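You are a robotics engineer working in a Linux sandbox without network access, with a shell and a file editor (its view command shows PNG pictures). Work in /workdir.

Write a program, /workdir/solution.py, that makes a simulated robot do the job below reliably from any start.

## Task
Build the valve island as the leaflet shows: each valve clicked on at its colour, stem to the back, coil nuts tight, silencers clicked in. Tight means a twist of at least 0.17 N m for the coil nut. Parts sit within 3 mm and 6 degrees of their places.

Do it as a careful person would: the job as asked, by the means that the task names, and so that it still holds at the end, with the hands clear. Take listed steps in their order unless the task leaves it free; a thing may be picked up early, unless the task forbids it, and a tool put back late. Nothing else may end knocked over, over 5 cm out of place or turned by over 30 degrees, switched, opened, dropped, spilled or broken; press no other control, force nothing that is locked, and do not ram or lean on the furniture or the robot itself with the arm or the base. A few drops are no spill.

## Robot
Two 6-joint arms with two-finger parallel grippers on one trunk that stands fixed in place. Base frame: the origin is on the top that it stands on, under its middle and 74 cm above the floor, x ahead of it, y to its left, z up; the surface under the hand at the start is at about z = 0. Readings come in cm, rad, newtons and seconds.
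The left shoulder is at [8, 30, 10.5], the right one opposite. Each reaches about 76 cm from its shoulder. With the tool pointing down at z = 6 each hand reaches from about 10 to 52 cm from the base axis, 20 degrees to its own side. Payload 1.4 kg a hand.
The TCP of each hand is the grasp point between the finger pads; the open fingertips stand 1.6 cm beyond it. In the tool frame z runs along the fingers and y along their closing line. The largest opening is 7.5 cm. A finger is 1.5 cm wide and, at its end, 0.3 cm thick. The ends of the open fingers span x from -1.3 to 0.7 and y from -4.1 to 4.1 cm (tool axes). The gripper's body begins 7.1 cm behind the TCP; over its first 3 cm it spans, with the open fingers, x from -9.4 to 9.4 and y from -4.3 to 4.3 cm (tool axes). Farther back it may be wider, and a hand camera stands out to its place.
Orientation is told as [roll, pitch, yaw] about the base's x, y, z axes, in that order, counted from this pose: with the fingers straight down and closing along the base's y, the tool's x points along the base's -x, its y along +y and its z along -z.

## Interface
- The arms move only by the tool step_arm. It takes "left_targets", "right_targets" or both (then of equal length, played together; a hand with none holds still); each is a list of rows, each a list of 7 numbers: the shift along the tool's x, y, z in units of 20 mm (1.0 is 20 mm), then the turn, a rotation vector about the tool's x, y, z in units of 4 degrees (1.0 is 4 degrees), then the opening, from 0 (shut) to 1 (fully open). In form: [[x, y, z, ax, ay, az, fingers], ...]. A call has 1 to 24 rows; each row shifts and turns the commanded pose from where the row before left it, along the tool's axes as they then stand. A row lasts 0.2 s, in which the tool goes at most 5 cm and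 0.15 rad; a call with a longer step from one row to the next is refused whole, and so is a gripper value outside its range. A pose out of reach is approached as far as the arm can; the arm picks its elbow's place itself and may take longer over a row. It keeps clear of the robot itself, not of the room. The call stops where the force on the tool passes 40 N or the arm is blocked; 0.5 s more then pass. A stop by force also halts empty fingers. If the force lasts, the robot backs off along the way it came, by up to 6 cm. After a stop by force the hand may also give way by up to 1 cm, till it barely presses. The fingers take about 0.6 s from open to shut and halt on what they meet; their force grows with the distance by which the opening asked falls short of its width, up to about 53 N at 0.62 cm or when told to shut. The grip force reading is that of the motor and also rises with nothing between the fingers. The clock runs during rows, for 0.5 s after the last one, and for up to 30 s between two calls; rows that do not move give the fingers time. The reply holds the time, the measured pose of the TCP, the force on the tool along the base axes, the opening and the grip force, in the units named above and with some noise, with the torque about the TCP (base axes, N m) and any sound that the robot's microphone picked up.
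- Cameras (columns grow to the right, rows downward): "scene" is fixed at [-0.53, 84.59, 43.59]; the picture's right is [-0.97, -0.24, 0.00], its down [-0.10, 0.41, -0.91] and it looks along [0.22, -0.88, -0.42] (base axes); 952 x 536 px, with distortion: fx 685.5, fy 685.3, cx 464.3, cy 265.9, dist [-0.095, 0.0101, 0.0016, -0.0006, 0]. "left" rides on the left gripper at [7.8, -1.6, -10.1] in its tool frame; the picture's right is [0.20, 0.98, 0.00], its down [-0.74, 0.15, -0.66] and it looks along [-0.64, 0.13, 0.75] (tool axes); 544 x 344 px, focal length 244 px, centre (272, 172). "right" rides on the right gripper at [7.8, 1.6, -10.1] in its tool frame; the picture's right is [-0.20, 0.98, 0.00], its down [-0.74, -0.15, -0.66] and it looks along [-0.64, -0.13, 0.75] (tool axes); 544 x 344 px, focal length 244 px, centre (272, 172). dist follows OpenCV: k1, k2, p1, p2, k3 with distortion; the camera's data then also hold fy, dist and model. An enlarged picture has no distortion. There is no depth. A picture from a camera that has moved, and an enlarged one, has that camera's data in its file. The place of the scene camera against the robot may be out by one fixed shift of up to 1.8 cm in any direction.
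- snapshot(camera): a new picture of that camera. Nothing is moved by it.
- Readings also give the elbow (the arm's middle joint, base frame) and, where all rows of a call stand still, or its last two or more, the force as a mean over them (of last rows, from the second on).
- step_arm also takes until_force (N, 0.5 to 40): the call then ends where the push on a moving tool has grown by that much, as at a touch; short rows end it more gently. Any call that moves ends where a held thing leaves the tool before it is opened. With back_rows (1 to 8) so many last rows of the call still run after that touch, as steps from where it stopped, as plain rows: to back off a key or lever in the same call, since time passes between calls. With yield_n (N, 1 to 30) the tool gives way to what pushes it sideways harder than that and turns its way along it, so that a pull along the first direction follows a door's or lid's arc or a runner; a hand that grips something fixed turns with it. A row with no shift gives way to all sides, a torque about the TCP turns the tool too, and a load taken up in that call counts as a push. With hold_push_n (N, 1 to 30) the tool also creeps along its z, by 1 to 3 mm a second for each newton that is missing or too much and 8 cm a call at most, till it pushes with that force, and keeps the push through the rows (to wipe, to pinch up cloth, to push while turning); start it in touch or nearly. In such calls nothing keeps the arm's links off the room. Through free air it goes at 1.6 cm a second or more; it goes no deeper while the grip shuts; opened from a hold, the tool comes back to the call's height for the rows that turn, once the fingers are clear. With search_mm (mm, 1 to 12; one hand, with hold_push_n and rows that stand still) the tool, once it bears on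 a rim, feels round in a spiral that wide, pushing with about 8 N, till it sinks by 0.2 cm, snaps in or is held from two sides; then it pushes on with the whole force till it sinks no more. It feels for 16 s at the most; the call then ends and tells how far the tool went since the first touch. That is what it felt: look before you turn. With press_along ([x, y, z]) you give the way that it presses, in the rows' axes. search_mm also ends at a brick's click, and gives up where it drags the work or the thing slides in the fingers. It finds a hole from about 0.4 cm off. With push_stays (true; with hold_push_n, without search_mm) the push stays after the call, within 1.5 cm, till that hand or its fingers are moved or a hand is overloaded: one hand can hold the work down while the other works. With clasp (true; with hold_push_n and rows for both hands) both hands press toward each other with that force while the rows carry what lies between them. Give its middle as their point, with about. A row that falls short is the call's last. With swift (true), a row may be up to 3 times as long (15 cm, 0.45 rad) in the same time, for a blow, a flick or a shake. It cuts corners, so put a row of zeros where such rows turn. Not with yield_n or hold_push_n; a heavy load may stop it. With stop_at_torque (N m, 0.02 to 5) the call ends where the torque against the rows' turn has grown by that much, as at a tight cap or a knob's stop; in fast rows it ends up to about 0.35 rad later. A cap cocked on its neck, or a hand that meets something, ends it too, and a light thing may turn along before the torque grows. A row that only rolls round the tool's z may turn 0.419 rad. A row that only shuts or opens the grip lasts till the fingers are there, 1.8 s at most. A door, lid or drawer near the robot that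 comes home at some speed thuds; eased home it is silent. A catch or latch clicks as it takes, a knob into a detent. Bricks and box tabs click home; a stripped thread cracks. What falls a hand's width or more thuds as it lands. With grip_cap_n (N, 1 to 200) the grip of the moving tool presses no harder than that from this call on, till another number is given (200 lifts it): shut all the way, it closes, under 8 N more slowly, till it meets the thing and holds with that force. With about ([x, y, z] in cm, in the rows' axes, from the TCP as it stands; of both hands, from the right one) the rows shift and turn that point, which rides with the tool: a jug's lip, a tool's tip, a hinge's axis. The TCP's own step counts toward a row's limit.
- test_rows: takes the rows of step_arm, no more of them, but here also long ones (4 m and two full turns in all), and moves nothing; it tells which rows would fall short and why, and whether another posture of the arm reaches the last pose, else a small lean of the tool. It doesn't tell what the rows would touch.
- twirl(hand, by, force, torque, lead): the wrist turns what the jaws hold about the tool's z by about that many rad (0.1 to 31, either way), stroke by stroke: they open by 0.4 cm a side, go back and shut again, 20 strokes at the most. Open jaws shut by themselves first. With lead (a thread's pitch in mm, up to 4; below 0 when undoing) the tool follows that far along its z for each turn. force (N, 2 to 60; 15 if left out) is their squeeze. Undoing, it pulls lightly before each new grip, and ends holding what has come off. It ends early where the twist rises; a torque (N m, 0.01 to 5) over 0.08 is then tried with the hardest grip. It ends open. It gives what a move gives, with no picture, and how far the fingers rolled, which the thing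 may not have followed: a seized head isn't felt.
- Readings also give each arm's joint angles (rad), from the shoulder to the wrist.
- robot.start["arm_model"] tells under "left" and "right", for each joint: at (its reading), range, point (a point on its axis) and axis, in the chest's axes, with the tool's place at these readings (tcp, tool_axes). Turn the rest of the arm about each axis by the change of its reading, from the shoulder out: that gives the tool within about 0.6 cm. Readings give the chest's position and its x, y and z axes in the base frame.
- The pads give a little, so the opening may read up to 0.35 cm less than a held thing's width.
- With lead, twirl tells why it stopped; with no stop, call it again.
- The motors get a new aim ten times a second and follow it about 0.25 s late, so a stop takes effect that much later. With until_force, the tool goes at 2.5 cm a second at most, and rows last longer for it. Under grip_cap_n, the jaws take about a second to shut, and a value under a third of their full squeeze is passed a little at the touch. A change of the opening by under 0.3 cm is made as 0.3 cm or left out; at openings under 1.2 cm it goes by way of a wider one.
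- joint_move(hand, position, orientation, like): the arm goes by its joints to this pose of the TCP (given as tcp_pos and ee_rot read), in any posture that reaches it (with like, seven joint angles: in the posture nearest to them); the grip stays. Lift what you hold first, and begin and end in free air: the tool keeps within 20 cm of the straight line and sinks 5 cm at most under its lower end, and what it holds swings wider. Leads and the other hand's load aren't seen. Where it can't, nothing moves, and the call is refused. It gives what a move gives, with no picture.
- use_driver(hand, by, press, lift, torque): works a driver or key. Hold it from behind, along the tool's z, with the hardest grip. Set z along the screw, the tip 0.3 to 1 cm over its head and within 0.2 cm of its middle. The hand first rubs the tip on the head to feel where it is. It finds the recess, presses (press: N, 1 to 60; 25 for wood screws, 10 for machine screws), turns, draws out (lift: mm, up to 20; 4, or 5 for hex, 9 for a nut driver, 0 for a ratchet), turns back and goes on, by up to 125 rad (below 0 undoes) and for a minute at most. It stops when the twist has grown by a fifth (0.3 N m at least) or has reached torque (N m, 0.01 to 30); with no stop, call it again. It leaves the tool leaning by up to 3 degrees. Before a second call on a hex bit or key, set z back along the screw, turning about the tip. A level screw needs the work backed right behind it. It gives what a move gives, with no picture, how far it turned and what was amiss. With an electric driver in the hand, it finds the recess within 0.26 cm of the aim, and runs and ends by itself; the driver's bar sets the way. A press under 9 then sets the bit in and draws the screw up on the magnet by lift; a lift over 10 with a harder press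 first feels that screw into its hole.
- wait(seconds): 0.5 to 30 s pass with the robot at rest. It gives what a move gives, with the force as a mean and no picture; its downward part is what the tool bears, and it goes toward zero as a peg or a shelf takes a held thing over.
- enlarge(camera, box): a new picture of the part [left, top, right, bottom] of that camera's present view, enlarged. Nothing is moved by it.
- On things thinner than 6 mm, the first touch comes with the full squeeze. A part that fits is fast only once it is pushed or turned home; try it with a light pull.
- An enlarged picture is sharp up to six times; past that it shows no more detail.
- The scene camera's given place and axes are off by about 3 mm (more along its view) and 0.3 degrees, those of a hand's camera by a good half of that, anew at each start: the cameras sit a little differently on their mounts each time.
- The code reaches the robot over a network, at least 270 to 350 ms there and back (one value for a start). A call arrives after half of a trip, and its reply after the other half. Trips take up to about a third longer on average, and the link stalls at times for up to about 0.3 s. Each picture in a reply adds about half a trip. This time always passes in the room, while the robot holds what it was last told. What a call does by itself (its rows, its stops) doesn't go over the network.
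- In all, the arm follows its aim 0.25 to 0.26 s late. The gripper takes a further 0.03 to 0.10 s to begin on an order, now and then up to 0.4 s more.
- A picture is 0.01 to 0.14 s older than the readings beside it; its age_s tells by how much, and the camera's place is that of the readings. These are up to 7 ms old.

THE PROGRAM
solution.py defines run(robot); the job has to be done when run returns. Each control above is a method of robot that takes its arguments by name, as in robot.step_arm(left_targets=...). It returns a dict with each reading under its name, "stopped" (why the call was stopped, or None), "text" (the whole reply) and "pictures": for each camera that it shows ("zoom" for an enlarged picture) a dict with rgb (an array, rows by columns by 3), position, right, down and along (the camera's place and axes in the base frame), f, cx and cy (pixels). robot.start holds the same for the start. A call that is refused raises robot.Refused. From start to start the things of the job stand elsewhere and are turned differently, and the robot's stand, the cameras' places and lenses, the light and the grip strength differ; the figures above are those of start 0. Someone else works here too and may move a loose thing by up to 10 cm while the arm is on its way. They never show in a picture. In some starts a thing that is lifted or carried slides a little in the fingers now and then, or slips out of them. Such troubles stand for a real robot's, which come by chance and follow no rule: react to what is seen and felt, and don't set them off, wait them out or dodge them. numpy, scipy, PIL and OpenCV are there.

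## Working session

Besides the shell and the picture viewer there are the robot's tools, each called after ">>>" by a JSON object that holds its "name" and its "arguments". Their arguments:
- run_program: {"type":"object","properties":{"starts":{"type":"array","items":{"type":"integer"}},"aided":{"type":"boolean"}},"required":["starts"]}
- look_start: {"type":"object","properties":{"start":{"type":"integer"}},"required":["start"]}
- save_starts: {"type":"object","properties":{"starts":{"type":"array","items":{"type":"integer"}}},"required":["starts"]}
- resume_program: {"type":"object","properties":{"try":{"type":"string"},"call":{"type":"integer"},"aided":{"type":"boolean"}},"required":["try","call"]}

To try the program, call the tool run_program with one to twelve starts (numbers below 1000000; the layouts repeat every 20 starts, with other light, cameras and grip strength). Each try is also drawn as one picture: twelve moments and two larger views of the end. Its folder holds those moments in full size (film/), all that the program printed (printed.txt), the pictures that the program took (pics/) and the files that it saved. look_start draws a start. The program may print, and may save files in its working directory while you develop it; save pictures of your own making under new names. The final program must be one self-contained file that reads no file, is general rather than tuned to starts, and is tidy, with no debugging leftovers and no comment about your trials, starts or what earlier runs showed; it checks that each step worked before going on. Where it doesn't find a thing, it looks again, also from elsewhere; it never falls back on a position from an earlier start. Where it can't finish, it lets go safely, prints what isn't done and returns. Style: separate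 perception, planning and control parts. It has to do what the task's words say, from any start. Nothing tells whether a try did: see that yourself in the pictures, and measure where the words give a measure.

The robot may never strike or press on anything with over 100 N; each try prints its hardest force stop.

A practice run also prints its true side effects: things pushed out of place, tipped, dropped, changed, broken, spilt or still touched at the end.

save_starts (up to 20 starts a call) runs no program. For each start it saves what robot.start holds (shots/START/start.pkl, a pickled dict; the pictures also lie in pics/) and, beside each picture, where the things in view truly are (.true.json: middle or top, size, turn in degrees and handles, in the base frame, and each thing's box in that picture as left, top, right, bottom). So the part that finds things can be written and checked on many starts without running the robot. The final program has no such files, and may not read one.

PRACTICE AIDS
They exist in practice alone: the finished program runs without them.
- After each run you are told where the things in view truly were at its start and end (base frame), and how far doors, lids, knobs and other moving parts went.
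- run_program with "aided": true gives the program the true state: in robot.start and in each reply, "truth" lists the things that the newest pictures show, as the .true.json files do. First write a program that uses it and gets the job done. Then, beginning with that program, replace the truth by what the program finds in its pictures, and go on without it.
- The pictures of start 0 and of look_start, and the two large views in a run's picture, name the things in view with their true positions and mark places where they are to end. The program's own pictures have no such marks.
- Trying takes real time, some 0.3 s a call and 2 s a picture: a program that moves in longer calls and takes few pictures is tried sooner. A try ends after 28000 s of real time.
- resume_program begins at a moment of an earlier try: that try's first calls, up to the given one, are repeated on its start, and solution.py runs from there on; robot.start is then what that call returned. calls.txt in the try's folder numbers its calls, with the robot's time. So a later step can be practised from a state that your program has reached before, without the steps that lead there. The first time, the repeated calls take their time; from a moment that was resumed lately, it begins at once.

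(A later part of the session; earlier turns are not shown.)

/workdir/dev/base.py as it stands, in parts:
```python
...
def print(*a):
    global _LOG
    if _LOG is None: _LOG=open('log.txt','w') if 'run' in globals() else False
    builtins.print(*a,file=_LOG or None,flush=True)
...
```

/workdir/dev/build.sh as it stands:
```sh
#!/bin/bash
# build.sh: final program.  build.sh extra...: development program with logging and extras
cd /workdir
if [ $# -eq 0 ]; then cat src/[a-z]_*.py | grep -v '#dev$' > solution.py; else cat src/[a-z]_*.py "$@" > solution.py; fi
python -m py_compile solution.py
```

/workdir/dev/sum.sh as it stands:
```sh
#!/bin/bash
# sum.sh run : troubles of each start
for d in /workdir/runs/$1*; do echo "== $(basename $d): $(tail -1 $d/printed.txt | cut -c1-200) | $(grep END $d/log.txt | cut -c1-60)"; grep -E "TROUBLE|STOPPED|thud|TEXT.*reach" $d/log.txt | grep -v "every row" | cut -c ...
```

```bash
cd /workdir; cat src/j_fitting.py src/k_job.py
```

```text
# ======================================================================================
# Control: mounting parts on the manifold, and tightening the nuts
# ======================================================================================

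NUDGES = 0.15 * np.array([0 * X, 0 * X, X, -X, Y, -Y])
SEAT_SHIFT, SEAT_TURN = 0.22, 4 * DEG
PLACE_SHIFT, PLACE_TURN = 0.3, 6 * DEG
RUNNING_GRIP, TURNING_SPEED, WIDE_OF_NUT = 25, 3.4, 5.2
FREE_TURNS, MOST_TURNS = 5.3, 10


class TwistGauge:
    """Tells from the wrist's torque, less what it reads while the nut runs free, whether the nut seats and is tight."""

    SEATING, TIGHT = 0.13, 0.32

    def __init__(self):
        self.idle, self.firm, self.patience = [0.1], [0.0, 0.0], 0

    def note(self, reading):
        twist = reading - np.median(self.idle)
        if self.seating:
            self.firm.append(twist)
        elif twist < self.SEATING:
            self.idle.append(reading)
        self.patience = 8 if twist > self.SEATING else max(0, self.patience - 1)

    @property
    def seating(self):
        return self.patience > 0

    @property
    def tight(self):
        return np.mean(sorted(self.firm)[-2:]) > self.TIGHT


class Fitter(Worker):
    """A worker that also mounts parts."""

    def _sighted_shot(self, points):
        """A picture in which the manifold has been sighted, if possible one enlarged round points; or None."""
        for zoom in (points, None):
            shot = self.shoot(zoom)
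            if self.scene.sight_manifold(shot):
                return shot
        return None

    def see_island(self, seat, more=()):
        """Measures the hand against the manifold, from a picture round a seat."""
        shot = self._sighted_shot(np.vstack([moved(seat, CROSS * (4, 7, 3)), *more]))
        if shot is None:
            raise Trouble("the manifold was not seen")
        self.arm.trim_by(shot)
        return shot

    def _see_held_at(self, y):
        part = self.held
        self.see_grip(self.see_island(seat_pose(self.scene, part.kind, y), moved(self.arm.pose @ part.grip, part.kind.shape.corners)))

    def _goal(self, y, above, nudge=0):
        """The tool's pose that has the held part over its seat."""
        kind = self.held.kind
        return shifted(nearest_tool(kind, seat_pose(self.scene, kind, y, above), self.held.grip, self.arm.pose), nudge)

    def _height(self, y):
        """How far the held part is above its seat."""
        return (self.arm.pose @ self.held.grip - seat_pose(self.scene, self.held.kind, y))[2, 3]

    def _click(self, tool, point, most):
        """Presses ever harder at a point of the tool. Tells whether a click was heard."""
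        for force in np.arange(10, most + 1, 3):
            self.arm.press(tool, -force * Z, point)
            log("   push", force, (self.arm.pose - tool)[:3, 3], self.arm.reply[self.arm.hand + "_ft_force"], self.arm.clicked)  #dev
            if self.arm.clicked or (self.arm.pose - tool)[2, 3] < -0.3:
                break
        return self.arm.clicked

    def _lower(self, y, nudge):
        """Lines the held part up with its pins, stem or hole, and lowers it with a light push."""
        arm, entry = self.arm, self.held.kind.seat.entry
        self._see_held_at(y)
        arm.line(self._goal(y, entry + 0.35, nudge), 0.8, rest=1)
        arm.settle(self._goal(y, entry + 0.35, nudge), 0.06, tries=3)
        self._see_held_at(y)
        log("  over", err(self, arm, seat_pose(self.scene, self.held.kind, y)), truth_of(self.held, arm.pose @ self.held.grip))  #dev
        arm.settle(self._goal(y, entry + 0.35, nudge), 0.06, tries=4)
        arm.line(self._goal(y, entry - 0.5, nudge), 0.3, free=False)
        arm.press(self._goal(y, entry - 0.5), -4 * Z, self.held.grip[:3, 3])
        log("  entered", err(self, arm, seat_pose(self.scene, self.held.kind, y)), arm.reply[arm.hand + "_ft_force"])  #dev

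    def _drive(self, y):
        """Takes a lowered part as far home as its grip can. Tells whether it is on its guides."""
        arm, part, kind = self.arm, self.held, self.held.kind
        if self._height(y) > kind.seat.entry - 0.1:
            return False
        if kind is NUT:
            return self._start_thread(y)
        if kind.seat.push:
            if self._click(self._goal(y, 0), part.grip[:3, 3], 22):
                return True
            self._see_held_at(y)
        if self._height(y) > kind.seat.entry - 0.25:
            return False
        if kind is COIL:
            arm.line(self._goal(y, 0), 0.5, free=False)
            arm.press(self._goal(y, 0), -3 * Z, part.grip[:3, 3])
        return True

    def mount(self, move):
        """Puts the held part on its seat, and checks that it is home; a nut is only started on its thread."""
        arm, part, y, kind = self.arm, self.held, move.place.y, self.held.kind
        self.hover(arm.hand, plan_nut_entry(self.scene, move) if kind is NUT else move.put, move.place.rise)
        arm.clicked = False
        for nudge in NUDGES:
            self._lower(y, nudge)
            if self._drive(y):
                break
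            arm.relax()
            self.rise(1)
        else:
            raise Trouble("the %s does not go on" % kind.name)
        self.release(seat_pose(self.scene, kind, y), rise_over(kind, np.eye(4)) + 0.5)
        if kind is NUT:
            part.seat = y
        else:
            self.secure(part, y, arm.clicked or not kind.seat.push)

    def secure(self, part, y, home=True):
        """Looks whether a part sits on its seat, presses it down if it stands proud, and notes how it is left."""
        part.seat = None
        for _ in range(3):
            off = self.inspect(part, y)
            if off is None:
                self.scene.forget(part, part.middle, True)
                raise Trouble("the %s is not on its seat" % part.kind.name)
            if np.abs(off[:2]).max() > 0.4 or abs(off[5]) > SEAT_TURN:
                break
            if home and off[2] < SEAT_SHIFT and np.abs(off[3:]).max() < SEAT_TURN:
                part.seat, part.pose = y, seat_pose(self.scene, part.kind, y)
                return
            self.press_down(part, y)
            home = True
        part.mishaps += 1
        raise Trouble("the %s does not sit well" % part.kind.name)

    def inspect(self, part, y):
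        """A part's small step from its seat, seen from where the hand is or else from elsewhere; None if it is not there."""
        seat, off, best = seat_pose(self.scene, part.kind, y), None, FAIR_PART
        for attempt in range(3):
            if attempt:
                self.look_at(moved(seat, part.kind.shape.solids[0].corners), 17)
            shot = self._sighted_shot(moved(seat, CROSS * (4, 7, 4)))
            fit = shot and self.scene.fit_seated(shot, part, y)
            if fit and fit.quality > best:
                off, best = self.scene.off_seat(shot, part, y, fit), fit.quality
            if best > GOOD_PART:
                break
        return off

    def review(self):
        """Looks at every part that shows on the island, and more closely at any that seems amiss. Returns the faults."""
        def in_place(off):
            return off is not None and np.linalg.norm(off[:3]) < PLACE_SHIFT and np.linalg.norm(off[3:]) < PLACE_TURN

        scene = self.scene
        doubtful = [part for part in scene.parts if part.mounted and part.kind is not GASKET]
        shot = self.look_at(moved(scene.manifold, [(-1.5, y, z) for y in PORTS + STATIONS for z in (5, 9)]), 22, -X[None])
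        for part in list(doubtful) if shot and shot.sighted is not None else ():
            fit = scene.fit_seated(shot, part, part.seat)
            if fit.quality > GOOD_PART and in_place(scene.off_seat(shot, part, part.seat, fit)):
                doubtful.remove(part)
        return ["a %s does not seem to be in its place" % part.kind.name
                for part in doubtful if not in_place(self.inspect(part, part.seat))]

    def press_down(self, part, y):
        """Presses on the top of a part with the fingertips."""
        hand, tool, opening = plan_press(self.scene, part, y)
        if hand is None:
            raise Trouble("the %s cannot be pressed" % part.kind.name)
        proud, clear = part.pose[2, 3] - part.kind.seat.z, rise_over(part.kind, np.eye(4))
        grasp = inverse(seat_pose(self.scene, part.kind, y)) @ tool
        self.hover(hand, tool, clear, opening)
        self.see_island(seat_pose(self.scene, part.kind, y))
        arm, tool = self.arm, seat_pose(self.scene, part.kind, y) @ grasp
        arm.line(shifted(tool, (proud + 0.5) * Z), 1.0, rest=1)
        arm.settle(shifted(tool, (proud + 0.5) * Z), 0.1, tries=3)
        arm.line(tool, 0.3, free=False)
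        if part.kind.seat.push:
            arm.clicked = False
            self._click(tool, FINGER_TIP * Z, part.kind.seat.push)
        else:
            arm.press(tool, -5 * Z, FINGER_TIP * Z)
        arm.relax()
        self.rise(clear)

    def _start_thread(self, y):
        """Gives the held nut a first stroke, leaning on it lightly. Tells whether it then sits on its stem."""
        arm, nut = self.arm, self.held
        tools = plan_first_stroke(self.scene, arm.hand, y, self._goal(y, self._height(y)))
        arm.relax()
        arm.fingers(0, RUNNING_GRIP)
        arm.follow(arm.posture(frame(-0.25 * Z) @ tools), TURNING_SPEED, free=False)
        self._see_held_at(y)
        off = (inverse(seat_pose(self.scene, NUT, y)) @ arm.pose @ nut.grip)[:3, 3]
        log("  started", len(tools), off, truth_of(nut, arm.pose @ nut.grip))  #dev
        if np.linalg.norm(off[:2]) < 0.3 and off[2] < NUT.seat.entry - 0.1:
            nut.turned = len(tools) * STROKE_STEP
            return True
        arm.follow(arm.posture(tools[::-1]), TURNING_SPEED, free=False)
        return False

    def _turn(self, y, yaws, lift, **options):
        """Turns the hand about the stem at a station."""
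        tools = upright_tools(seat_pose(self.scene, NUT, y), NUT_GRIP + lift, yaws)
        self.arm.follow(self.arm.posture(tools), TURNING_SPEED, **options)

    def _stroke(self, nut, yaws, gauge):
        """Grips the nut and turns it clockwise: lightly while it runs, and in small firm steps once it seats.

        Returns the yaws that were passed.
        """
        arm, done = self.arm, 1
        arm.settle(upright_tools(seat_pose(self.scene, NUT, nut.seat), NUT_GRIP, yaws[:1])[0], 0.2, tries=4)
        arm.fingers(0, FIRM_GRIP if gauge.seating else RUNNING_GRIP)
        if abs(arm.width - 2.25) > 0.35:
            raise Trouble("the nut was not gripped well")
        while done < len(yaws) and not gauge.tight:
            seating = gauge.seating
            step = yaws[done:][:1 if seating else 12 if nut.turned > FREE_TURNS * FULL else 46]
            self._turn(nut.seat, step, -0.1, free=False)
            done, nut.turned = done + len(step), nut.turned + len(step) * STROKE_STEP
            gauge.note(arm.twist)
            log("   twist %.2f" % arm.twist, gauge.seating, "%.2f" % (nut.turned / FULL), "lead %.3f" % (arm.chain.backward(arm.aim) - arm.q)[5], arm.width)  #dev
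            if gauge.seating != seating:
                arm.fingers(0, FIRM_GRIP if gauge.seating else RUNNING_GRIP)
        if gauge.seating:
            arm.relax()
        arm.fingers(WIDE_OF_NUT)
        return yaws[:done]

    def _nut_height(self, nut):
        off = self.inspect(nut, nut.seat)
        if off is None or np.abs(off[:2]).max() > 0.5:
            self.scene.forget(nut, nut.middle, True)
            raise Trouble("a coil nut is not on its stem")
        nut.pose = seat_pose(self.scene, NUT, nut.seat, max(0, off[2]))
        return off[2]

    def tighten(self, nut):
        """Runs a nut down stroke by stroke until its twist is well over what is asked, and checks that it is down."""
        y, gauge = nut.seat, TwistGauge()
        self._nut_height(nut)
        strokes = {hand: plan_stroke(self.scene, hand, y) for hand in HANDS}
        hand = max(HANDS, key=lambda hand: len(strokes[hand]) + 20 * (hand == self.arm.hand))
        if len(strokes[hand]) < 8:
            raise Trouble("no hand can turn a coil nut")
        yaws, limit = strokes[hand], nut.turned + MOST_TURNS * FULL
        self.hover(hand, upright_tools(seat_pose(self.scene, NUT, y), NUT_GRIP, yaws[:1])[0], 2.5, WIDE_OF_NUT)
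        self.see_island(seat_pose(self.scene, NUT, y))
        self._turn(y, yaws[:1], 0, rest=1)
        while True:
            passed = self._stroke(nut, yaws, gauge)
            if gauge.tight or nut.turned > limit:
                break
            self._turn(y, passed[::-1], 0.1, rest=1)
        self.rise(2.5)
        log("tighten", hand, len(yaws), gauge.tight, gauge.firm, nut.turned / FULL)  #dev
        if self._nut_height(nut) > SEAT_SHIFT or not gauge.tight:
            raise Trouble("a coil nut is not tight")
        nut.tight = True


# ======================================================================================
# The job
# ======================================================================================

PATIENCE = 8


class Job:
    """Takes the leaflet's steps in their order, and tries each again after trouble."""

    def __init__(self, robot):
        self.robot, self.fitter = robot, Fitter(robot)
        self.scene, self.attempt = self.fitter.scene, 0

    def steps(self):
        """Each kind of part with the seats that it goes on."""
        valves = [(VALVES[colour], (y,)) for colour, y in zip(self.scene.colours, STATIONS)]
        return [(GASKET, STATIONS), *valves, (COIL, STATIONS), (NUT, STATIONS), (SILENCER, PORTS)]

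    def open_seats(self, kind, seats):
        return [y for y in seats if not any(p.kind is kind and p.seat == y and p.tight for p in self.scene.parts)]

    def undone(self):
        """What is left to do, in words."""
        if self.scene.colours is None:
            return ["everything"]
        return ["%d x %s" % (len(left), kind.name) for kind, seats in self.steps() if (left := self.open_seats(kind, seats))]

    def persist(self, action, *arguments):
        """Does something, and after trouble recovers and does it again."""
        for self.attempt in range(PATIENCE):
            try:
                if self.attempt:
                    self.fitter.recover()
                return action(*arguments)
            except (Trouble, self.robot.Refused) as trouble:
                log("TROUBLE", trouble)  #dev
                reason = str(trouble)
        raise Trouble(reason)

    def survey(self):
        self.fitter.survey(0.15 if self.attempt else 0.0)

    def next_move(self, kind, goals):
        """Has a hand take a part, unless one is held, and tells where that part goes."""
        fitter, scene = self.fitter, self.scene
        move = None
        if fitter.held is None:
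            if not scene.loose(kind) or kind in scene.last_seen:
                fitter.find(kind)
            for coil in scene.loose(kind) if kind is COIL else ():
                fitter.read_label(coil)
            move = plan_move(scene, scene.loose(kind), goals, fitter.random, np.clip(self.attempt - 1, 0, 3))
            if move is None:
                fitter.look_round(scene.loose(kind))
                raise Trouble("no %s can be gripped" % kind.name)
            fitter.take(move)
            move = adapted(scene, move)
        move = move or plan_held(scene, fitter.held, fitter.arm.hand, fitter.arm.width, goals, fitter.random)
        if move is None:
            fitter.lay_down()
            raise Trouble("the %s cannot be mounted from its grip" % kind.name)
        return move

    def install(self, kind, seats):
        """Gets one more part of a kind onto one of the seats, by way of the table if it must be gripped anew."""
        fitter, parts = self.fitter, self.scene.parts
        for _ in range(6):
            started = [p for p in parts if p.kind is kind and p.mounted and not p.tight]
            if started:
                return fitter.tighten(started[0])
            move = self.next_move(kind, [seat_of(self.scene, kind, y) for y in seats])
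            if not move.place.final:
                fitter.set_down(move)
                continue
            fitter.mount(move)
            if move.part.tight:
                return None
        raise Trouble("the %s cannot be brought to its seat" % kind.name)

    def build(self):
        """Builds the island. Returns the faults that a last look at it shows."""
        self.persist(self.survey)
        save_state(self.fitter, "survey")  #dev
        for kind, seats in self.steps():
            while left := self.open_seats(kind, seats):
                self.persist(self.install, kind, left)
                save_state(self.fitter, "p%d" % sum(p.mounted for p in self.scene.parts))  #dev
        return self.persist(self.fitter.review)

    def withdraw(self):
        """Lays down what is held, and takes the hands clear."""
        if self.fitter.held is not None:
            self.fitter.recover()
        if self.fitter.held is not None:
            self.fitter.lay_down()
        self.fitter.park()


def run(robot):
    job = Job(robot)
    try:
        faults = job.build()
    except Trouble as trouble:
        faults = [str(trouble)]
    try:
        job.persist(job.withdraw)
    except Trouble as trouble:
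        faults.append("the hands are not clear: %s" % trouble)
    faults += ["not mounted: " + left for left in job.undone()]
    print("Not done: " + "; ".join(faults) if faults else "The valve island is built.")
```

```bash
cd /workdir; dev/sum.sh 031; cat layouts.txt | head -60
```

```text
== 031_start1: Not done: no coil nut can be gripped; not mounted: 1 x coil nut; not mounted: 2 x silencer | [1511 c674 p122] END real 889 s cpu 86
[542 c273 p57] TROUBLE no free route
[1062 c488 p87] TROUBLE no coil nut can be gripped
[1074 c495 p90] TROUBLE no coil nut can be gripped
[1423 c621 p101] TROUBLE no coil nut can be gripped
[1433 c628 p104] TROUBLE no coil nut can be gripped
[1442 c635 p107] TROUBLE no coil nut can be gripped
[1452 c642 p110] TROUBLE no coil nut can be gripped
[1462 c649 p113] TROUBLE no coil nut can be gripped
[1473 c656 p116] TROUBLE no coil nut can be gripped
[1492 c664 p119] TROUBLE no coil nut can be gripped
[1502 c671 p122] TROUBLE no coil nut can be gripped
== 031_start11: Not done: a coil does not seem to be in its place | [2029 c862 p128] END real 1187 s cpu 75
[233 c102 p29] TROUBLE the gasket is not where it was
[1872 c774 p112] TROUBLE the silencer has moved
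[1969 c828 p121] TROUBLE the silencer has moved
== 031_start4: The valve island is built. | [2027 c860 p125] END real 1185 s cpu 66
[486 c219 p42]    STOPPED step_arm stopped in row 12 (left hand): the held thing left the tool; the commanded pose is now the measured one
[486 c219 p42] TROUBLE the left arm was stopped: stopped in row 12 (left hand): the held thing left the tool; the commanded pose is now the measured one
[648 c306 p59] TROUBLE the coil is not where it was
[705 c339 p68]    STOPPED step_arm stopped in row 10 (right hand): the held thing left the tool; the commanded pose is now the measured one
[705 c339 p68] TROUBLE the right arm was stopped: stopped in row 10 (right hand): the held thing left the tool; the commanded pose is now the measured one
== 031_start5: Not done: the right arm was stopped: out of reach; not mounted: 2 x coil nut; not mounted: 2 x silencer | [1303 c573 p94] END real 751 s cpu 84
[520 c253 p51]    TEXT right hand would fall short: row 7, 8 (row 7: the arm would meet the other arm; short by 0.4 cm and 0.0 rad; no clear posture reaches the last pose
[520 c253 p51] TROUBLE the right arm would meet the robot
[897 c435 p83]    TEXT right hand would fall short: row 21, 22 (row 21: the arm would meet the robot's body; short by 3.6 cm and 0.209 rad; another posture of the arm rea
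[897 c435 p83] TROUBLE the right arm would meet the robot
[929 c442 p84] TROUBLE the coil nut is not where it was
[1260 c558 p93]    TEXT right hand would fall short: row 20 (row 20: the arm would meet the robot's body; short by 0.5 cm and 0.0 rad; no clear posture reaches the last p
[1260 c558 p93] TROUBLE the right arm would meet the robot
[1260 c559 p93]    TEXT right hand would fall short: row 14, 15 (row 14: the arm would meet the robot's body; short by 4.9 cm and 0.052 rad; no clear posture reaches the 
[1260 c559 p93] TROUBLE the right arm would meet the robot
[1281 c564 p94]    TEXT right hand out of reach, approached as far as the arm can: row 1 (row 1: the arm would meet the robot's body; short by 0.4 cm and 0.017 rad)
[1281 c564 p94] TROUBLE the right arm was stopped: out of reach
[1282 c565 p94]    TEXT right hand out of reach, approached as far as the arm can: row 1 (row 1: the arm would meet the robot's body; short by 1.6 cm and 0.035 rad)
== 031_start6: Not done: the silencer is not where it was; not mounted: 2 x silencer | [1936 c826 p125] END real 1137 s cpu 93
[777 c395 p79]    TEXT right hand out of reach, approached as far as the arm can: row 1 (row 1: the arm would meet the robot's body; short by 0.5 cm and 0.017 rad)
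[777 c395 p79] TROUBLE the right arm was stopped: out of reach
[791 c404 p80]    TEXT right hand out of reach, approached as far as the arm can: row 1 (row 1: the arm would meet the robot's body; short by 0.9 cm and 0.017 rad)
[791 c404 p80] TROUBLE the right arm was stopped: out of reach
[805 c413 p81]    TEXT right hand out of reach, approached as far as the arm can: row 1 (row 1: the arm would meet the robot's body; short by 0.6 cm and 0.017 rad)
[805 c413 p81] TROUBLE the right arm was stopped: out of reach
[829 c422 p82] TROUBLE the coil nut is not where it was
[1853 c781 p111] TROUBLE the silencer is not where it was
[1866 c788 p113] TROUBLE the silencer is not where it was
[1875 c794 p115] TROUBLE the silencer is not where it was
[1887 c800 p117] TROUBLE the silencer is not where it was
[1898 c806 p119] TROUBLE the silencer is not where it was
== 031_start7: The valve island is built. | [2064 c850 p125] END real 1198 s cpu 68
[299 c137 p30] TROUBLE the gasket cannot be mounted from its grip
== 031_start8: The valve island is built. | [1923 c815 p122] END real 1152 s cpu 68
[1679 c691 p100] TROUBLE the silencer is not where it was
[1779 c746 p110] TROUBLE the silencer is not where it was
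[1812 c760 p112] TROUBLE the silencer is not where it was
[1837 c772 p114] TROUBLE the silencer is not where it was
== 031_start9: The valve island is built. | [2005 c870 p125] END real 1196 s cpu 66
[145 c49 p16] TROUBLE the gasket is not where it was
[648 c313 p60]    STOPPED step_arm stopped in row 13 (right hand): the held thing left the tool; the commanded pose is now the measured one
[648 c313 p60] TROUBLE the right arm was stopped: stopped in row 13 (right hand): the held thing left the tool; the commanded pose is now the measured one
--- start 0
   baffle nut [20.7, -37.0, 9.4] [3.0, 3.0, 1.6] -90.0 0 
   black gasket [43.2, 11.8, 1.6] [3.0, 5.6, 0.4] -90.0 0 
   black gasket [43.2, 17.8, 1.6] [3.0, 5.6, 0.4] -90.0 0 
   black gasket [43.2, 23.8, 1.6] [3.0, 5.6, 0.4] -90.0 0 
   blue valve [32.9, 25.1, 1.6] [3.2, 5.6, 6.7] 129.0 90 
   bowl guard [20.7, -37.0, 7.7] [5.8, 5.8, 7.8] -90.0 0 
   coil nut [13.6, 20.4, 0.7] [2.4, 2.4, 1.3] -145.0 0 
   coil nut [17.9, 30.4, 0.7] [2.4, 2.4, 1.3] 109.0 0 
   coil nut [31.5, 40.2, 0.7] [2.4, 2.4, 1.3] -71.0 0 
   filter bowl [20.7, -37.0, 8.2] [4.4, 4.4, 7.6] -90.0 0 
   red valve [33.6, 9.7, 1.6] [3.2, 5.6, 6.7] -39.0 90 
   silencer [43.2, 0.8, 2.9] [1.9, 1.9, 5.0] -90.0 0 
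   silencer [43.2, 5.8, 2.9] [1.9, 1.9, 5.0] -90.0 0 
   solenoid coil [15.9, -12.4, 1.4] [2.8, 2.8, 2.8] -139.0 0 
   solenoid coil [29.4, -5.6, 1.4] [2.8, 2.8, 2.8] -143.0 0 
   yellow valve [32.9, 33.0, 3.4] [3.2, 5.6, 6.7] -93.0 0 
--- start 1
   air filter leaflet [47.6, -34.0, 13.3] [42.0, 19.3, 26.5] -90.0 0 
   black gasket [43.2, 16.8, 1.6] [3.0, 5.6, 0.4] -90.0 0 
   black gasket [43.2, 22.8, 1.6] [3.0, 5.6, 0.4] -90.0 0 
   black gasket [43.3, 28.5, 1.6] [3.0, 5.6, 0.4] -88.0 0 
   blue valve [33.7, 19.5, 1.6] [3.2, 5.6, 6.7] 50.0 90 
   bowl guard [20.7, -32.0, 7.7] [5.8, 5.8, 7.8] -90.0 0 
   coil nut [12.7, 37.1, 0.7] [2.4, 2.4, 1.3] -101.0 0 
   coil nut [19.2, 45.3, 0.7] [2.4, 2.4, 1.3] 67.0 0 
   coil nut [31.8, 42.7, 0.7] [2.4, 2.4, 1.3] 66.0 0 
   filter bowl [20.7, -32.0, 8.2] [4.4, 4.4, 7.6] -90.0 0 
   red valve [33.2, 10.2, 3.4] [3.2, 5.6, 6.7] -89.0 0 
   silencer [39.3, 5.3, 0.9] [1.9, 1.9, 5.0] -106.0 91 
   silencer [43.2, 10.8, 2.9] [1.9, 1.9, 5.0] -90.0 0 
   solenoid coil [20.7, 3.6, 1.4] [2.8, 2.8, 2.8] -113.0 0 
   solenoid coil [23.4, -1.2, 1.4] [2.8, 2.8, 2.8] -88.0 0 
   yellow valve [31.0, 34.4, 1.6] [3.2, 5.6, 6.7] -100.0 90 
--- start 2
   air filter leaflet [52.6, -39.0, 13.3] [42.0, 19.3, 26.5] -90.0 0 
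   baffle nut [25.7, -37.0, 9.4] [3.0, 3.0, 1.6] -90.0 0 
   black gasket [48.2, 11.8, 1.6] [3.0, 5.6, 0.4] -90.0 0 
   black gasket [48.2, 17.8, 1.6] [3.0, 5.6, 0.4] -90.0 0 
   black gasket [48.2, 23.8, 1.6] [3.0, 5.6, 0.4] -90.0 0 
   blue valve [41.6, 19.6, 1.6] [3.2, 5.6, 6.7] 62.0 90 
   coil nut [19.6, 20.4, 0.7] [2.4, 2.4, 1.3] 33.0 0 
   coil nut [28.5, 31.4, 0.7] [2.4, 2.4, 1.3] -95.0 0 
   coil nut [32.7, 36.0, 0.7] [2.4, 2.4, 1.3] -151.0 0 
   red valve [37.6, 11.9, 3.4] [3.2, 5.6, 6.7] -87.0 0 
   silencer [37.6, 3.4, 0.9] [1.9, 1.9, 5.0] -90.0 91 
   silencer [43.8, 1.6, 0.9] [1.9, 1.9, 5.0] -120.0 91 
   solenoid coil [25.2, -6.9, 1.4] [2.8, 2.8, 2.8] -29.0 0 
   solenoid coil [35.1, -9.3, 1.4] [2.8, 2.8, 2.8] 121.0 0 
   solenoid coil [36.9, -2.4, 1.4] [2.8, 2.8, 2.8] -87.0 0 
   yellow valve [39.2, 26.3, 3.4] [3.2, 5.6, 6.7] -90.0 0 
--- start 3
   baffle nut [20.7, -47.0, 9.4] [3.0, 3.0, 1.6] -90.0 0 
   black gasket [43.2, 7.8, 1.6] [3.0, 5.6, 0.4] -90.0 0 
   black gasket [43.2, 13.8, 1.6] [3.0, 5.6, 0.4] -90.0 0 
   blue valve [31.8, 9.1, 3.4] [3.2, 5.6, 6.7] -91.0 0 
   coil nut [23.8, 23.6, 0.7] [2.4, 2.4, 1.3] 18.0 0 
   coil nut [37.9, 24.1, 0.7] [2.4, 2.4, 1.3] -161.0 0 
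   new element [20.7, -34.0, 1.7] [2.5, 2.5, 3.4] -90.0 0 
   red valve [33.2, 0.8, 1.6] [3.2, 5.6, 6.7] -166.0 90 
```

```bash
cd /workdir; grep -v "every row" runs/031_start11/log.txt | grep -E "coil|tighten|started|STATE|TROUBLE" | cut -c1-230 | tail -70
```

```text
[127 c48 p16] STATE survey
[184 c71 p21] STATE p1
[220 c94 p26] STATE p2
[233 c102 p29] TROUBLE the gasket is not where it was
[303 c140 p38] STATE p3
[434 c208 p49] STATE p4
[577 c277 p60] STATE p5
[630 c304 p65] STATE p6
[648 c316 p70] take coil right shift [-0.01 -0.13 -0.14] tilt 0 open 4.8 q 0.90 TRUTH [24.0, -21.1, 1.4] yaw -95.0 tilt 0 err [-0.06 -0.09 -0.15] -> -5.8
[681 c336 p74]   off seat coil q 0.73 0.72 share 0.92 [-0.   -0.02  0.07 -0.44 -0.03 -0.64] TRUTH [20.2, -8.0, 7.4] yaw -90.0 tilt 0 err [0.1  0.02 0.07]
[681 c336 p74] STATE p7
[699 c342 p75] take coil left shift [ 0.18 -0.45  0.09] tilt 14 open 4.8 q 0.92 TRUTH [5.7, -14.1, 1.4] yaw 161.0 tilt 0 err [ 0.16 -0.41  0.07] -> 5.8
[745 c368 p79]   off seat coil q 0.74 0.74 share 0.90 [ 0.01  0.01 -0.09 -0.26  0.66  0.13] TRUTH [20.2, 3.6, 7.4] yaw -90.0 tilt 0 err [ 0.19  0.08 -0.09]
[745 c368 p79] STATE p8
[758 c374 p80] take coil right shift [-0.16 -0.   -0.04] tilt 0 open 4.8 q 0.94 TRUTH [36.7, -24.1, 1.4] yaw 107.0 tilt 0 err [-0.04 -0.12 -0.46] -> 0.0
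[805 c400 p84]   off seat coil q 0.88 0.88 share 0.90 [ 0.01 -0.   -0.07  0.26  1.09 -0.29] TRUTH [20.2, -2.2, 7.4] yaw -90.0 tilt 0 err [ 0.19  0.05 -0.07]
[805 c400 p84] STATE p9
[814 c403 p85] take coil nut right shift [0.04 0.49 0.01] tilt 0 open 4.4 q 0.76 TRUTH [12.2, 9.9, 0.7] yaw 90.0 tilt 0 err [-0.04  0.59 -0.05] -> -5.8
[855 c427 p89]   started 33 [ 0.05 -0.18  0.53] TRUTH [20.2, -8.1, 10.0] yaw -102.0 tilt 1 err [ 0.19 -0.04 -0.02]
[861 c431 p90]   off seat coil nut q 0.79 0.79 share 1.00 [-0.01 -0.04  0.65  0.76 -0.03  0.01] TRUTH [20.2, -8.1, 10.0] yaw -102.0 tilt 1 err [0.13 0.1  0.1 ]
[1163 c527 p91] tighten right 84 True [0.0, 0.0, np.float64(0.12), np.float64(0.18), np.float64(0.21999999999999997), np.float64(0.25), np.float64(0.29), np.float64(0.36)] 6.350282229366624
[1163 c528 p92]   off seat coil nut q 0.89 0.89 share 1.00 [ 0.04 -0.02  0.05  0.48  0.47  0.  ] TRUTH [20.2, -8.0, 9.4] yaw -29.0 tilt 0 err [0.19 0.02 0.1 ]
[1163 c528 p92] STATE p10
[1184 c535 p93] take coil nut left shift [0.15 0.02 0.  ] tilt 0 open 4.4 q 0.88 TRUTH [22.9, 15.1, 0.7] yaw 178.0 tilt 0 err [ 0.1   0.18 -0.06] -> 5.8
[1228 c560 p97]   started 63 [-0.13 -0.17  0.6 ] TRUTH [20.2, 3.6, 10.0] yaw 46.0 tilt 0 err [ 0.09 -0.12  0.05]
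[1234 c564 p98]   off seat coil nut q 0.91 0.91 share 1.00 [-0.01  0.01  0.58  0.09 -0.12  0.01] TRUTH [20.2, 3.6, 10.0] yaw 46.0 tilt 0 err [0.21 0.06 0.03]
[1495 c640 p99] tighten left 83 True [0.0, 0.0, np.float64(0.36), np.float64(0.39999999999999997)] 6.310493493593652
[1495 c641 p100]   off seat coil nut q 0.91 0.91 share 1.00 [-0.01 -0.04  0.04  0.42 -0.12 -0.09] TRUTH [20.2, 3.6, 9.4] yaw -156.0 tilt 0 err [0.23 0.01 0.09]
[1495 c641 p100] STATE p11
[1510 c646 p101] take coil nut left shift [ 0.15  0.02 -0.  ] tilt 0 open 4.4 q 0.86 TRUTH [27.4, 22.1, 0.7] yaw 48.0 tilt 0 err [ 0.16  0.21 -0.06] -> 0.0
[1556 c671 p105]   started 63 [-0.05 -0.19  0.69] TRUTH [20.2, -2.3, 10.0] yaw 141.0 tilt 0 err [ 0.15 -0.03  0.14]
[1562 c675 p106]   off seat coil nut q 0.88 0.89 share 1.00 [ 0.06 -0.02  0.57  0.12  0.34  0.01] TRUTH [20.2, -2.3, 10.0] yaw 141.0 tilt 0 err [0.26 0.14 0.02]
[1805 c746 p107] tighten left 82 True [0.0, 0.0, np.float64(0.26), np.float64(0.29), np.float64(0.33999999999999997), np.float64(0.39999999999999997)] 6.167254044810944
[1805 c747 p108]   off seat coil nut q 0.90 0.90 share 1.00 [ 0.02 -0.04  0.03 -0.15  0.15 -0.05] TRUTH [20.2, -2.2, 9.4] yaw -61.0 tilt 0 err [0.22 0.02 0.08]
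[1805 c747 p108] STATE p12
[1872 c774 p112] TROUBLE the silencer has moved
[1921 c803 p117] STATE p13
[1969 c828 p121] TROUBLE the silencer has moved
[2012 c854 p126] STATE p14
[2022 c859 p127]   off seat coil q 0.86 0.94 share 0.67 [ 0.12 -0.04 -0.01 -0.69 -2.21 -2.04] TRUTH [20.2, 3.6, 7.4] yaw -91.0 tilt 0 err [ 0.29  0.11 -0.01]
[2022 c859 p127]   off seat coil q 0.79 0.84 share 0.78 [ 0.01 -0.02 -0.   -0.43 -0.52 -7.23] TRUTH [20.2, -8.0, 7.4] yaw -97.0 tilt 0 err [ 0.18  0.12 -0.  ]
[2022 c859 p127]   off seat coil q 0.84 0.90 share 0.70 [ 0.03 -0.01  0.06  0.01 -0.73 -2.07] TRUTH [20.2, -2.2, 7.4] yaw -91.0 tilt 0 err [0.21 0.12 0.06]
[2022 c859 p127]   off seat coil nut q 0.91 0.91 share 1.00 [-0.    0.   -0.01 -0.01  0.13 -0.  ] TRUTH [20.2, -8.0, 9.4] yaw -29.0 tilt 0 err [0.18 0.13 0.04]
[2022 c859 p127]   off seat coil nut q 0.89 0.89 share 1.00 [-0.01 -0.02  0.01  0.28 -0.04 -0.01] TRUTH [20.2, 3.6, 9.4] yaw -156.0 tilt 0 err [0.22 0.11 0.06]
[2022 c859 p127]   off seat coil nut q 0.88 0.92 share 0.67 [-0.01 -0.01  0.02 -0.09  0.25 -0.01] TRUTH [20.2, -2.2, 9.4] yaw -61.0 tilt 0 err [0.19 0.12 0.07]
[2022 c860 p128]   off seat coil q 0.82 0.86 share 0.78 [ 0.07 -0.06  0.01  0.38 -0.57 -6.43] TRUTH [20.2, -8.0, 7.4] yaw -97.0 tilt 0 err [0.24 0.07 0.01]
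```

```bash
cd /workdir; grep -v "every row" runs/031_start11/log.txt | awk '/\[814 /,/STATE p10/' | cut -c1-200; for d in runs/031_start{4,7,8,9,6} runs/029_start{2,3}; do echo $d; grep -E "^\[.*tighten" $d/log.txt | sed 's/np.float64//g' | cut -c1-160;  grep "off seat coil q" $d/log.txt | tail -3 | cut -c1-200; done
```

```text
[814 c403 p85] take coil nut right shift [0.04 0.49 0.01] tilt 0 open 4.4 q 0.76 TRUTH [12.2, 9.9, 0.7] yaw 90.0 tilt 0 err [-0.04  0.59 -0.05] -> -5.8
[826 c410 p85]   at grasp [-0.   -0.03  0.31] width 2.26 2.4 54.6
[828 c412 p86]   grip q 0.88 share 0.96 [ 0.11  0.02 -0.22  0.06 -0.46  0.  ]
[836 c416 p87]   grip q 0.91 share 0.96 [ 0.01  0.02 -0.    0.05  0.29  0.  ]
[842 c420 p88]   grip q 0.90 share 0.95 [ 0.02  0.   -0.02  0.04 -0.07  0.  ]
[842 c420 p88]   over [ 0.01 -0.1   1.18 -0.19  0.04  0.  ] TRUTH [20.3, -8.0, 10.6] yaw -11.0 tilt 1 err [0.14 0.04 0.03]
[848 c423 p88]   entered [-0.   -0.04  0.55  0.1   0.15 -0.  ] [0.1, 0.6, 7.4]
[855 c427 p89]   grip q 0.89 share 0.96 [-0.02 -0.    0.   -0.05  1.14  0.  ]
[855 c427 p89]   started 33 [ 0.05 -0.18  0.53] TRUTH [20.2, -8.1, 10.0] yaw -102.0 tilt 1 err [ 0.19 -0.04 -0.02]
[861 c431 p90]   off seat coil nut q 0.79 0.79 share 1.00 [-0.01 -0.04  0.65  0.76 -0.03  0.01] TRUTH [20.2, -8.1, 10.0] yaw -102.0 tilt 1 err [0.13 0.1  0.1 ]
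[889 c440 p91]    twist 0.11 False 0.63 lead 0.017 2.3
[893 c441 p91]    twist 0.06 False 0.92 lead 0.012 2.28
[919 c449 p91]    twist 0.07 False 1.29 lead 0.013 2.17
[923 c450 p91]    twist 0.08 False 1.58 lead 0.010 2.17
[947 c457 p91]    twist 0.07 False 1.95 lead 0.010 2.17
[951 c458 p91]    twist 0.05 False 2.24 lead 0.002 2.17
[975 c465 p91]    twist 0.08 False 2.61 lead 0.010 2.24
[980 c466 p91]    twist 0.05 False 2.90 lead 0.005 2.15
[1004 c473 p91]    twist 0.08 False 3.27 lead 0.009 2.26
[1009 c474 p91]    twist 0.03 False 3.57 lead -0.004 2.15
[1034 c482 p91]    twist 0.07 False 3.93 lead 0.012 2.24
[1039 c483 p91]    twist 0.07 False 4.23 lead 0.002 2.17
[1063 c490 p91]    twist 0.06 False 4.59 lead 0.008 2.26
[1067 c491 p91]    twist 0.04 False 4.89 lead 0.007 2.15
[1091 c498 p91]    twist 0.06 False 5.25 lead 0.006 2.17
[1096 c499 p91]    twist 0.07 False 5.55 lead 0.004 2.17
[1115 c505 p91]    twist 0.04 False 5.64 lead -0.000 2.26
[1118 c506 p91]    twist 0.07 False 5.74 lead 0.009 2.26
[1120 c507 p91]    twist 0.08 False 5.83 lead 0.004 2.26
[1122 c508 p91]    twist 0.02 False 5.93 lead 0.004 2.22
[1125 c509 p91]    twist 0.07 False 6.02 lead 0.005 2.15
[1127 c510 p91]    twist 0.06 False 6.12 lead 0.009 2.15
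[1130 c511 p91]    twist 0.04 False 6.21 lead -0.004 2.15
[1149 c517 p91]    twist 0.21 True 6.30 lead 0.016 2.17
[1151 c519 p91]    twist 0.19 True 6.31 lead 0.018 2.13
[1153 c520 p91]    twist 0.25 True 6.32 lead 0.019 2.13
[1154 c521 p91]    twist 0.29 True 6.33 lead 0.023 2.13
[1155 c522 p91]    twist 0.32 True 6.33 lead 0.030 2.13
[1156 c523 p91]    twist 0.36 True 6.34 lead 0.030 2.13
[1158 c524 p91]    twist 0.43 True 6.35 lead 0.038 2.13
[1163 c527 p91] tighten right 84 True [0.0, 0.0, np.float64(0.12), np.float64(0.18), np.float64(0.21999999999999997), np.float64(0.25), np.float64(0.29), np.float64(0.36)] 6.350282229366624
[1163 c528 p92]   off seat coil nut q 0.89 0.89 share 1.00 [ 0.04 -0.02  0.05  0.48  0.47  0.  ] TRUTH [20.2, -8.0, 9.4] yaw -29.0 tilt 0 err [0.19 0.02 0.1 ]
[1163 c528 p92] STATE p10
runs/031_start4
[1171 c529 p91] tighten left 82 True [0.0, 0.0, (0.425), (0.5049999999999999)] 6.2468315163568935
[1499 c645 p99] tighten left 82 True [0.0, 0.0, (0.21000000000000002), (0.21000000000000002), (0.27), (0.32), (0.37)] 6.230916022047702
[1875 c778 p110] tighten right 83 True [0.0, 0.0, (0.38), (0.4)] 6.334366735057436
[2020 c858 p125]   off seat coil q 0.78 0.80 share 0.70 [ 0.   -0.01  0.07  0.55  0.43  1.43] TRUTH [30.2, -8.1, 7.4] yaw -90.0 tilt 0 err [0.05 0.16 0.07]
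[2020 c858 p125]   off seat coil q 0.83 0.87 share 0.76 [ 0.03  0.01  0.02  0.28  1.   -0.42] TRUTH [30.2, 3.6, 7.4] yaw -91.0 tilt 0 err [0.08 0.09 0.02]
[2020 c858 p125]   off seat coil q 0.74 0.80 share 0.69 [ 0.01 -0.01 -0.06 -0.19 -0.1  -2.29] TRUTH [30.2, -2.2, 7.4] yaw -92.0 tilt 0 err [ 0.04  0.08 -0.06]
runs/031_start7
[1194 c526 p90] tighten left 82 True [0.0, 0.0, (0.44), (0.48000000000000004)] 6.222958274893109
[1516 c634 p98] tighten left 82 True [0.0, 0.0, (0.26), (0.39999999999999997)] 6.310493493593651
[1873 c752 p106] tighten right 83 True [0.0, 0.0, (0.37), (0.43)] 6.278662504975273
[2057 c847 p124]   off seat coil q 0.71 0.78 share 0.62 [ 0.24  0.01 -0.04  0.75 -2.99  0.17] TRUTH [30.2, -2.2, 7.4] yaw -90.0 tilt 0 err [ 0.32 -0.11 -0.04]
[2057 c847 p124]   off seat coil q 0.77 0.87 share 0.67 [ 0.29  0.19 -0.17  0.95 -1.71 -1.98] TRUTH [30.2, 3.6, 7.4] yaw -92.0 tilt 0 err [ 0.44  0.07 -0.17]
[2057 c848 p125]   off seat coil q 0.77 0.85 share 0.69 [ 0.19  0.15 -0.15  0.23 -0.69 -1.41] TRUTH [30.2, 3.6, 7.4] yaw -92.0 tilt 0 err [ 0.37  0.04 -0.15]
runs/031_start8
[1057 c482 p80] tighten left 83 True [0.0, 0.0, (0.26), (0.34), (0.38)] 6.2468315163568935
[1357 c582 p90] tighten left 82 True [0.0, 0.0, (0.36), (0.41)] 6.19112728627473
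[1662 c684 p98] tighten left 82 True [0.0, 0.0, (0.42), (0.45)] 6.2468315163568935
[1915 c812 p121]   off seat coil q 0.75 0.82 share 0.66 [ 0.32  0.09 -0.16 -0.02 -2.1  -1.02] TRUTH [30.2, 7.8, 7.4] yaw -91.0 tilt 0 err [ 0.28  0.08 -0.16]
[1915 c812 p121]   off seat coil q 0.79 0.76 share 0.64 [ 0.04 -0.05  0.04  0.34 -1.31  0.67] TRUTH [30.2, 1.9, 7.4] yaw -91.0 tilt 0 err [0.01 0.04 0.04]
[1915 c813 p122]   off seat coil q 0.68 0.75 share 0.70 [ 0.16  0.05 -0.1   0.51 -0.48 -0.53] TRUTH [30.2, 7.8, 7.4] yaw -91.0 tilt 0 err [ 0.14  0.01 -0.1 ]
runs/031_start9
[1176 c542 p90] tighten left 82 True [0.0, 0.0, (0.38), (0.45)] 6.286620252129867
[1503 c652 p98] tighten right 82 True [0.0, 0.0, (0.185), (0.21500000000000002), (0.285), (0.315), (0.335)] 6.199085033429324
[1827 c767 p106] tighten left 81 True [0.0, 0.0, (0.29), (0.36)] 6.087676573264998
[1998 c866 p123]   off seat coil q 0.81 0.92 share 0.72 [ 0.25 -0.3  -0.19  0.05 -1.34 -0.25] TRUTH [30.1, -8.0, 7.4] yaw -91.0 tilt 0 err [ 0.31 -0.44 -0.19]
[1998 c867 p124]   off seat coil q 0.66 0.75 share 0.72 [ 0.17 -0.12 -0.12 -0.27 -0.17 -0.41] TRUTH [30.2, -2.2, 7.4] yaw -90.0 tilt 0 err [ 0.19 -0.24 -0.12]
[1998 c868 p125]   off seat coil q 0.82 0.88 share 0.77 [ 0.06 -0.11 -0.05  0.33 -0.68  0.09] TRUTH [30.1, -8.0, 7.4] yaw -91.0 tilt 0 err [ 0.16 -0.26 -0.05]
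runs/031_start6
[1147 c529 p90] tighten left 82 True [0.0, 0.0, (0.13999999999999999), (0.36), (0.47000000000000003)] 6.270704757820678
[1454 c639 p98] tighten left 81 True [0.0, 0.0, (0.265), (0.305), (0.355)] 6.19112728627473
[1782 c751 p106] tighten right 83 True [0.0, 0.0, (0.21999999999999997), (0.27), (0.27), (0.37), (0.43)] 6.183169539120133
[663 c329 p68]   off seat coil q 0.71 0.71 share 0.91 [-0.04  0.    0.01 -0.79 -0.12 -0.98] TRUTH [30.2, -8.0, 7.4] yaw -90.0 tilt 0 err [-0.04  0.1   0.01]
[711 c358 p73]   off seat coil q 0.63 0.66 share 0.91 [ 0.03 -0.03 -0.08  0.05  1.24  0.17] TRUTH [30.2, -2.3, 7.4] yaw -90.0 tilt 0 err [ 0.05  0.15 -0.08]
[761 c386 p78]   off seat coil q 0.92 0.92 share 0.90 [ 0.01  0.   -0.1  -0.86 -0.44 -0.23] TRUTH [30.2, 3.5, 7.4] yaw -90.0 tilt 0 err [-0.    0.23 -0.1 ]
runs/029_start2
[1028 c427 p82] tighten left 84 True [0.0, 0.0, (0.275), (0.305), (0.365)] 6.199085033429325
[1352 c534 p90] tighten left 83 True [0.0, 0.0, (0.16499999999999998), (0.195), (0.235), (0.285), (0.315), (0.385)] 6.278662504975272
[1654 c628 p98] tighten left 83 True [0.0, 0.0, (0.49000000000000005), (0.52)] 6.262747010666084
[1859 c719 p119]   off seat coil q 0.57 0.62 share 0.62 [ 0.08  0.02 -0.12 -0.26  0.03 -1.11] TRUTH [30.2, 12.7, 7.4] yaw -92.0 tilt 0 err [ 0.18  0.17 -0.12]
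[1859 c720 p120]   off seat coil q 0.59 0.58 share 0.54 [ 0.05 -0.06 -0.21  0.4   0.01 -0.73] TRUTH [30.2, 6.9, 7.4] yaw -91.0 tilt 0 err [ 0.15  0.07 -0.21]
[1859 c721 p121]   off seat coil q 0.70 0.71 share 0.72 [ 0.02  0.02 -0.05  0.78 -0.01 -0.35] TRUTH [30.1, 18.6, 7.4] yaw -90.0 tilt 0 err [ 0.24  0.04 -0.05]
runs/029_start3
[1093 c458 p86] tighten left 83 True [0.0, 0.0, (0.37), (0.44)] 6.37415547083041
[1408 c563 p95] tighten left 82 True [0.0, 0.0, (0.28), (0.2), (0.13), (0.07), (-0.039999999999999994), (-0.11), (0.09), (0.26), (0.38)] 6.3025357464390535
[1717 c665 p103] tighten left 82 True [0.0, 0.0, (0.23000000000000004), (0.24), (0.35000000000000003), (0.33)] 6.167254044810944
[1875 c740 p119]   off seat coil q 0.63 0.68 share 0.70 [ 0.09  0.01 -0.09  0.78 -0.41 -1.27] TRUTH [25.2, 8.5, 7.4] yaw -92.0 tilt 0 err [ 0.04  0.24 -0.09]
[1875 c741 p120]   off seat coil q 0.68 0.70 share 0.63 [ 0.03 -0.04 -0.04  0.14 -0.51 -0.59] TRUTH [25.2, -3.0, 7.4] yaw -90.0 tilt 0 err [-0.15  0.11 -0.04]
[1875 c742 p121]   off seat coil q 0.52 0.56 share 0.62 [ 0.06 -0.04 -0.05  0.54 -0.45 -0.32] TRUTH [25.2, 2.8, 7.4] yaw -91.0 tilt 0 err [-0.05  0.1  -0.05]
```

```bash
cd /workdir; ls runs/031_start11 | head -30; cat dev/rb.sh dev/e8.py; sed -n 420,432p runs/031_start11/calls.txt; cat dev/m.sh
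```

```text
calls.txt
f001.jpg
f003.jpg
f004.jpg
f005.jpg
f006.jpg
f007.jpg
f009.jpg
f010.jpg
f011.jpg
f012.jpg
f013.jpg
f014.jpg
f015.jpg
f016.jpg
f017.jpg
f018.jpg
f019.jpg
f020.jpg
f021.jpg
f022.jpg
f023.jpg
f024.jpg
f025.jpg
f026.jpg
f027.jpg
f028.jpg
f029.jpg
f030.jpg
f031.jpg
#!/bin/bash
# rb.sh run state extra.py : build a resuming program
cd /workdir;d=$(ls -d runs/$1*|head -1)
python - $d/state_$2.pkl <<'P' > /tmp/state.py
import sys,zlib,base64,pickle
b=open(sys.argv[1],'rb').read();print('import zlib,base64\nSTATE_DATA=zlib.decompress(base64.b64decode(%r))'%base64.b64encode(zlib.compress(b)));print(sys.argv[1],'call',pickle.loads(b)['calls'],file=sys.stderr)
P
dev/build.sh dev/logp.py /tmp/state.py dev/$3
def prepare(job):
    sc=job.scene
    for p in sc.parts:
        if p.mounted: p.pose=seat_pose(sc,p.kind,p.seat)
420 842.6 s enlarge
421 844.5 s step_arm
422 846.8 s step_arm
423 848.6 s step_arm
424 850.0 s step_arm
425 851.3 s step_arm
426 855.3 s step_arm
427 855.6 s enlarge
428 857.5 s step_arm
429 858.9 s step_arm
430 861.5 s step_arm
431 861.8 s enlarge
432 862.6 s test_rows
#!/bin/bash
# m.sh run cols n1 n2 ... : sheet of fitted pictures
d=$(ls -d /workdir/runs/$1* | head -1); c=$2; shift 2
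python - $d $c "$@" <<'P'
import sys,cv2,numpy as np,glob,os
d=sys.argv[1];c=int(sys.argv[2]);ims=[]
for n in sys.argv[3:]:
    f=d+'/f%03d.jpg'%int(n) if n.isdigit() else d+'/'+n
    im=cv2.imread(f)
    if im is None: print('no',f);continue
    cv2.putText(im,n,(3,14),0,.5,(0,0,0),3);cv2.putText(im,n,(3,14),0,.5,(255,255,255),1);ims.append(im)
H=max(i.shape[0] for i in ims);W=max(i.shape[1] for i in ims)
ims=[cv2.copyMakeBorder(i,0,H-i.shape[0],0,W-i.shape[1],0) for i in ims]
while len(ims)%c: ims.append(ims[0]*0)
cv2.imwrite('/workdir/v/a.png',np.vstack([np.hstack(ims[i:i+c]) for i in range(0,len(ims),c)]))
P
```

```bash
cd /workdir; ls runs/031_start11 | grep -v "^f[0-9]"; ls runs/031_start11/pics | tail -8; dev/m.sh 031_start11 2 89 90 91 92
```

```text
calls.txt
film
film.png
fits.pkl
log.txt
pics
printed.txt
solution.py
state_p1.pkl
state_p10.pkl
state_p11.pkl
state_p12.pkl
state_p13.pkl
state_p14.pkl
state_p2.pkl
state_p3.pkl
state_p4.pkl
state_p5.pkl
state_p6.pkl
state_p7.pkl
state_p8.pkl
state_p9.pkl
state_survey.pkl
911_zoom.json
911_zoom.png
921_zoom.json
921_zoom.png
926_left.json
926_left.png
927_zoom.json
927_zoom.png
```

View /workdir/v/a.png

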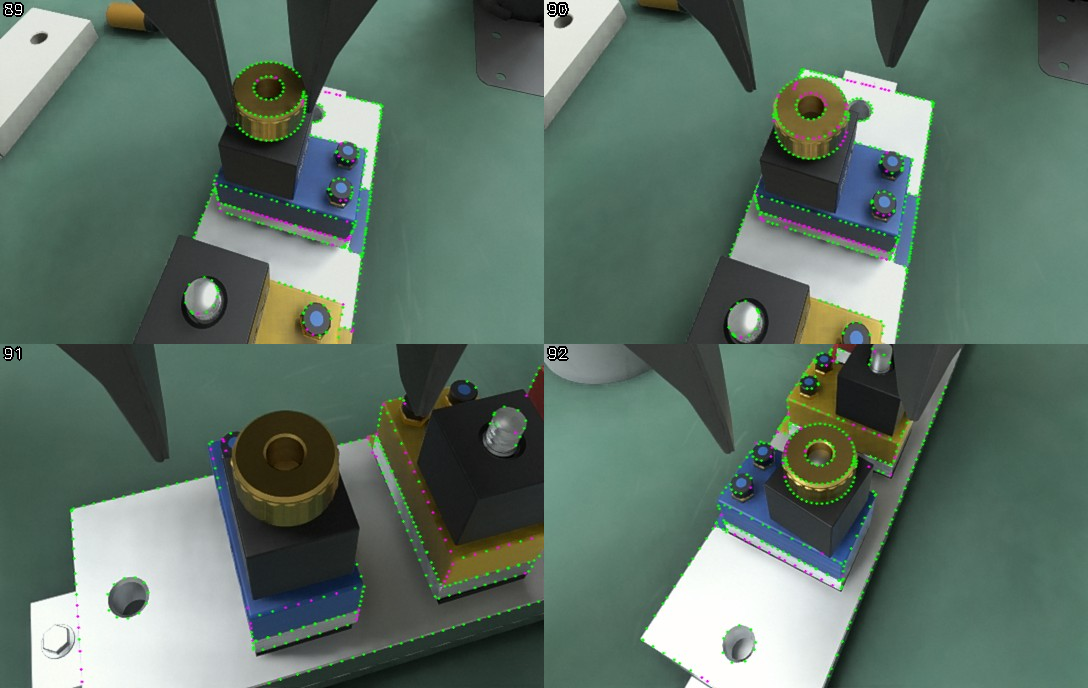

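```bash
cd /workdir; cat > solution.py <<'E'
def run(robot):
    for c in ("right","scene"):
        r=robot.snapshot(camera=c)
        for o in r["truth"]:
            if 'coil' in o['name'] and o['centre'][2]>5: print(c,o['name'],o['centre'],o['yaw'],o['tilt'])
    print(r.get('right_tcp_pos'))
E
sed -n 503,526p runs/031_start11/calls.txt
```

```text
503 1110.5 s step_arm
504 1113.1 s step_arm
505 1115.6 s step_arm
506 1118.0 s step_arm
507 1120.4 s step_arm
508 1122.9 s step_arm
509 1125.3 s step_arm
510 1127.7 s step_arm
511 1130.2 s step_arm
512 1131.6 s step_arm
513 1137.2 s step_arm
514 1142.9 s step_arm
515 1144.3 s step_arm
516 1147.2 s step_arm
517 1149.6 s step_arm
518 1150.8 s step_arm
519 1151.9 s step_arm
520 1153.2 s step_arm
521 1154.4 s step_arm
522 1155.6 s step_arm
523 1156.9 s step_arm
524 1158.1 s step_arm
525 1159.5 s step_arm
526 1161.0 s step_arm
```

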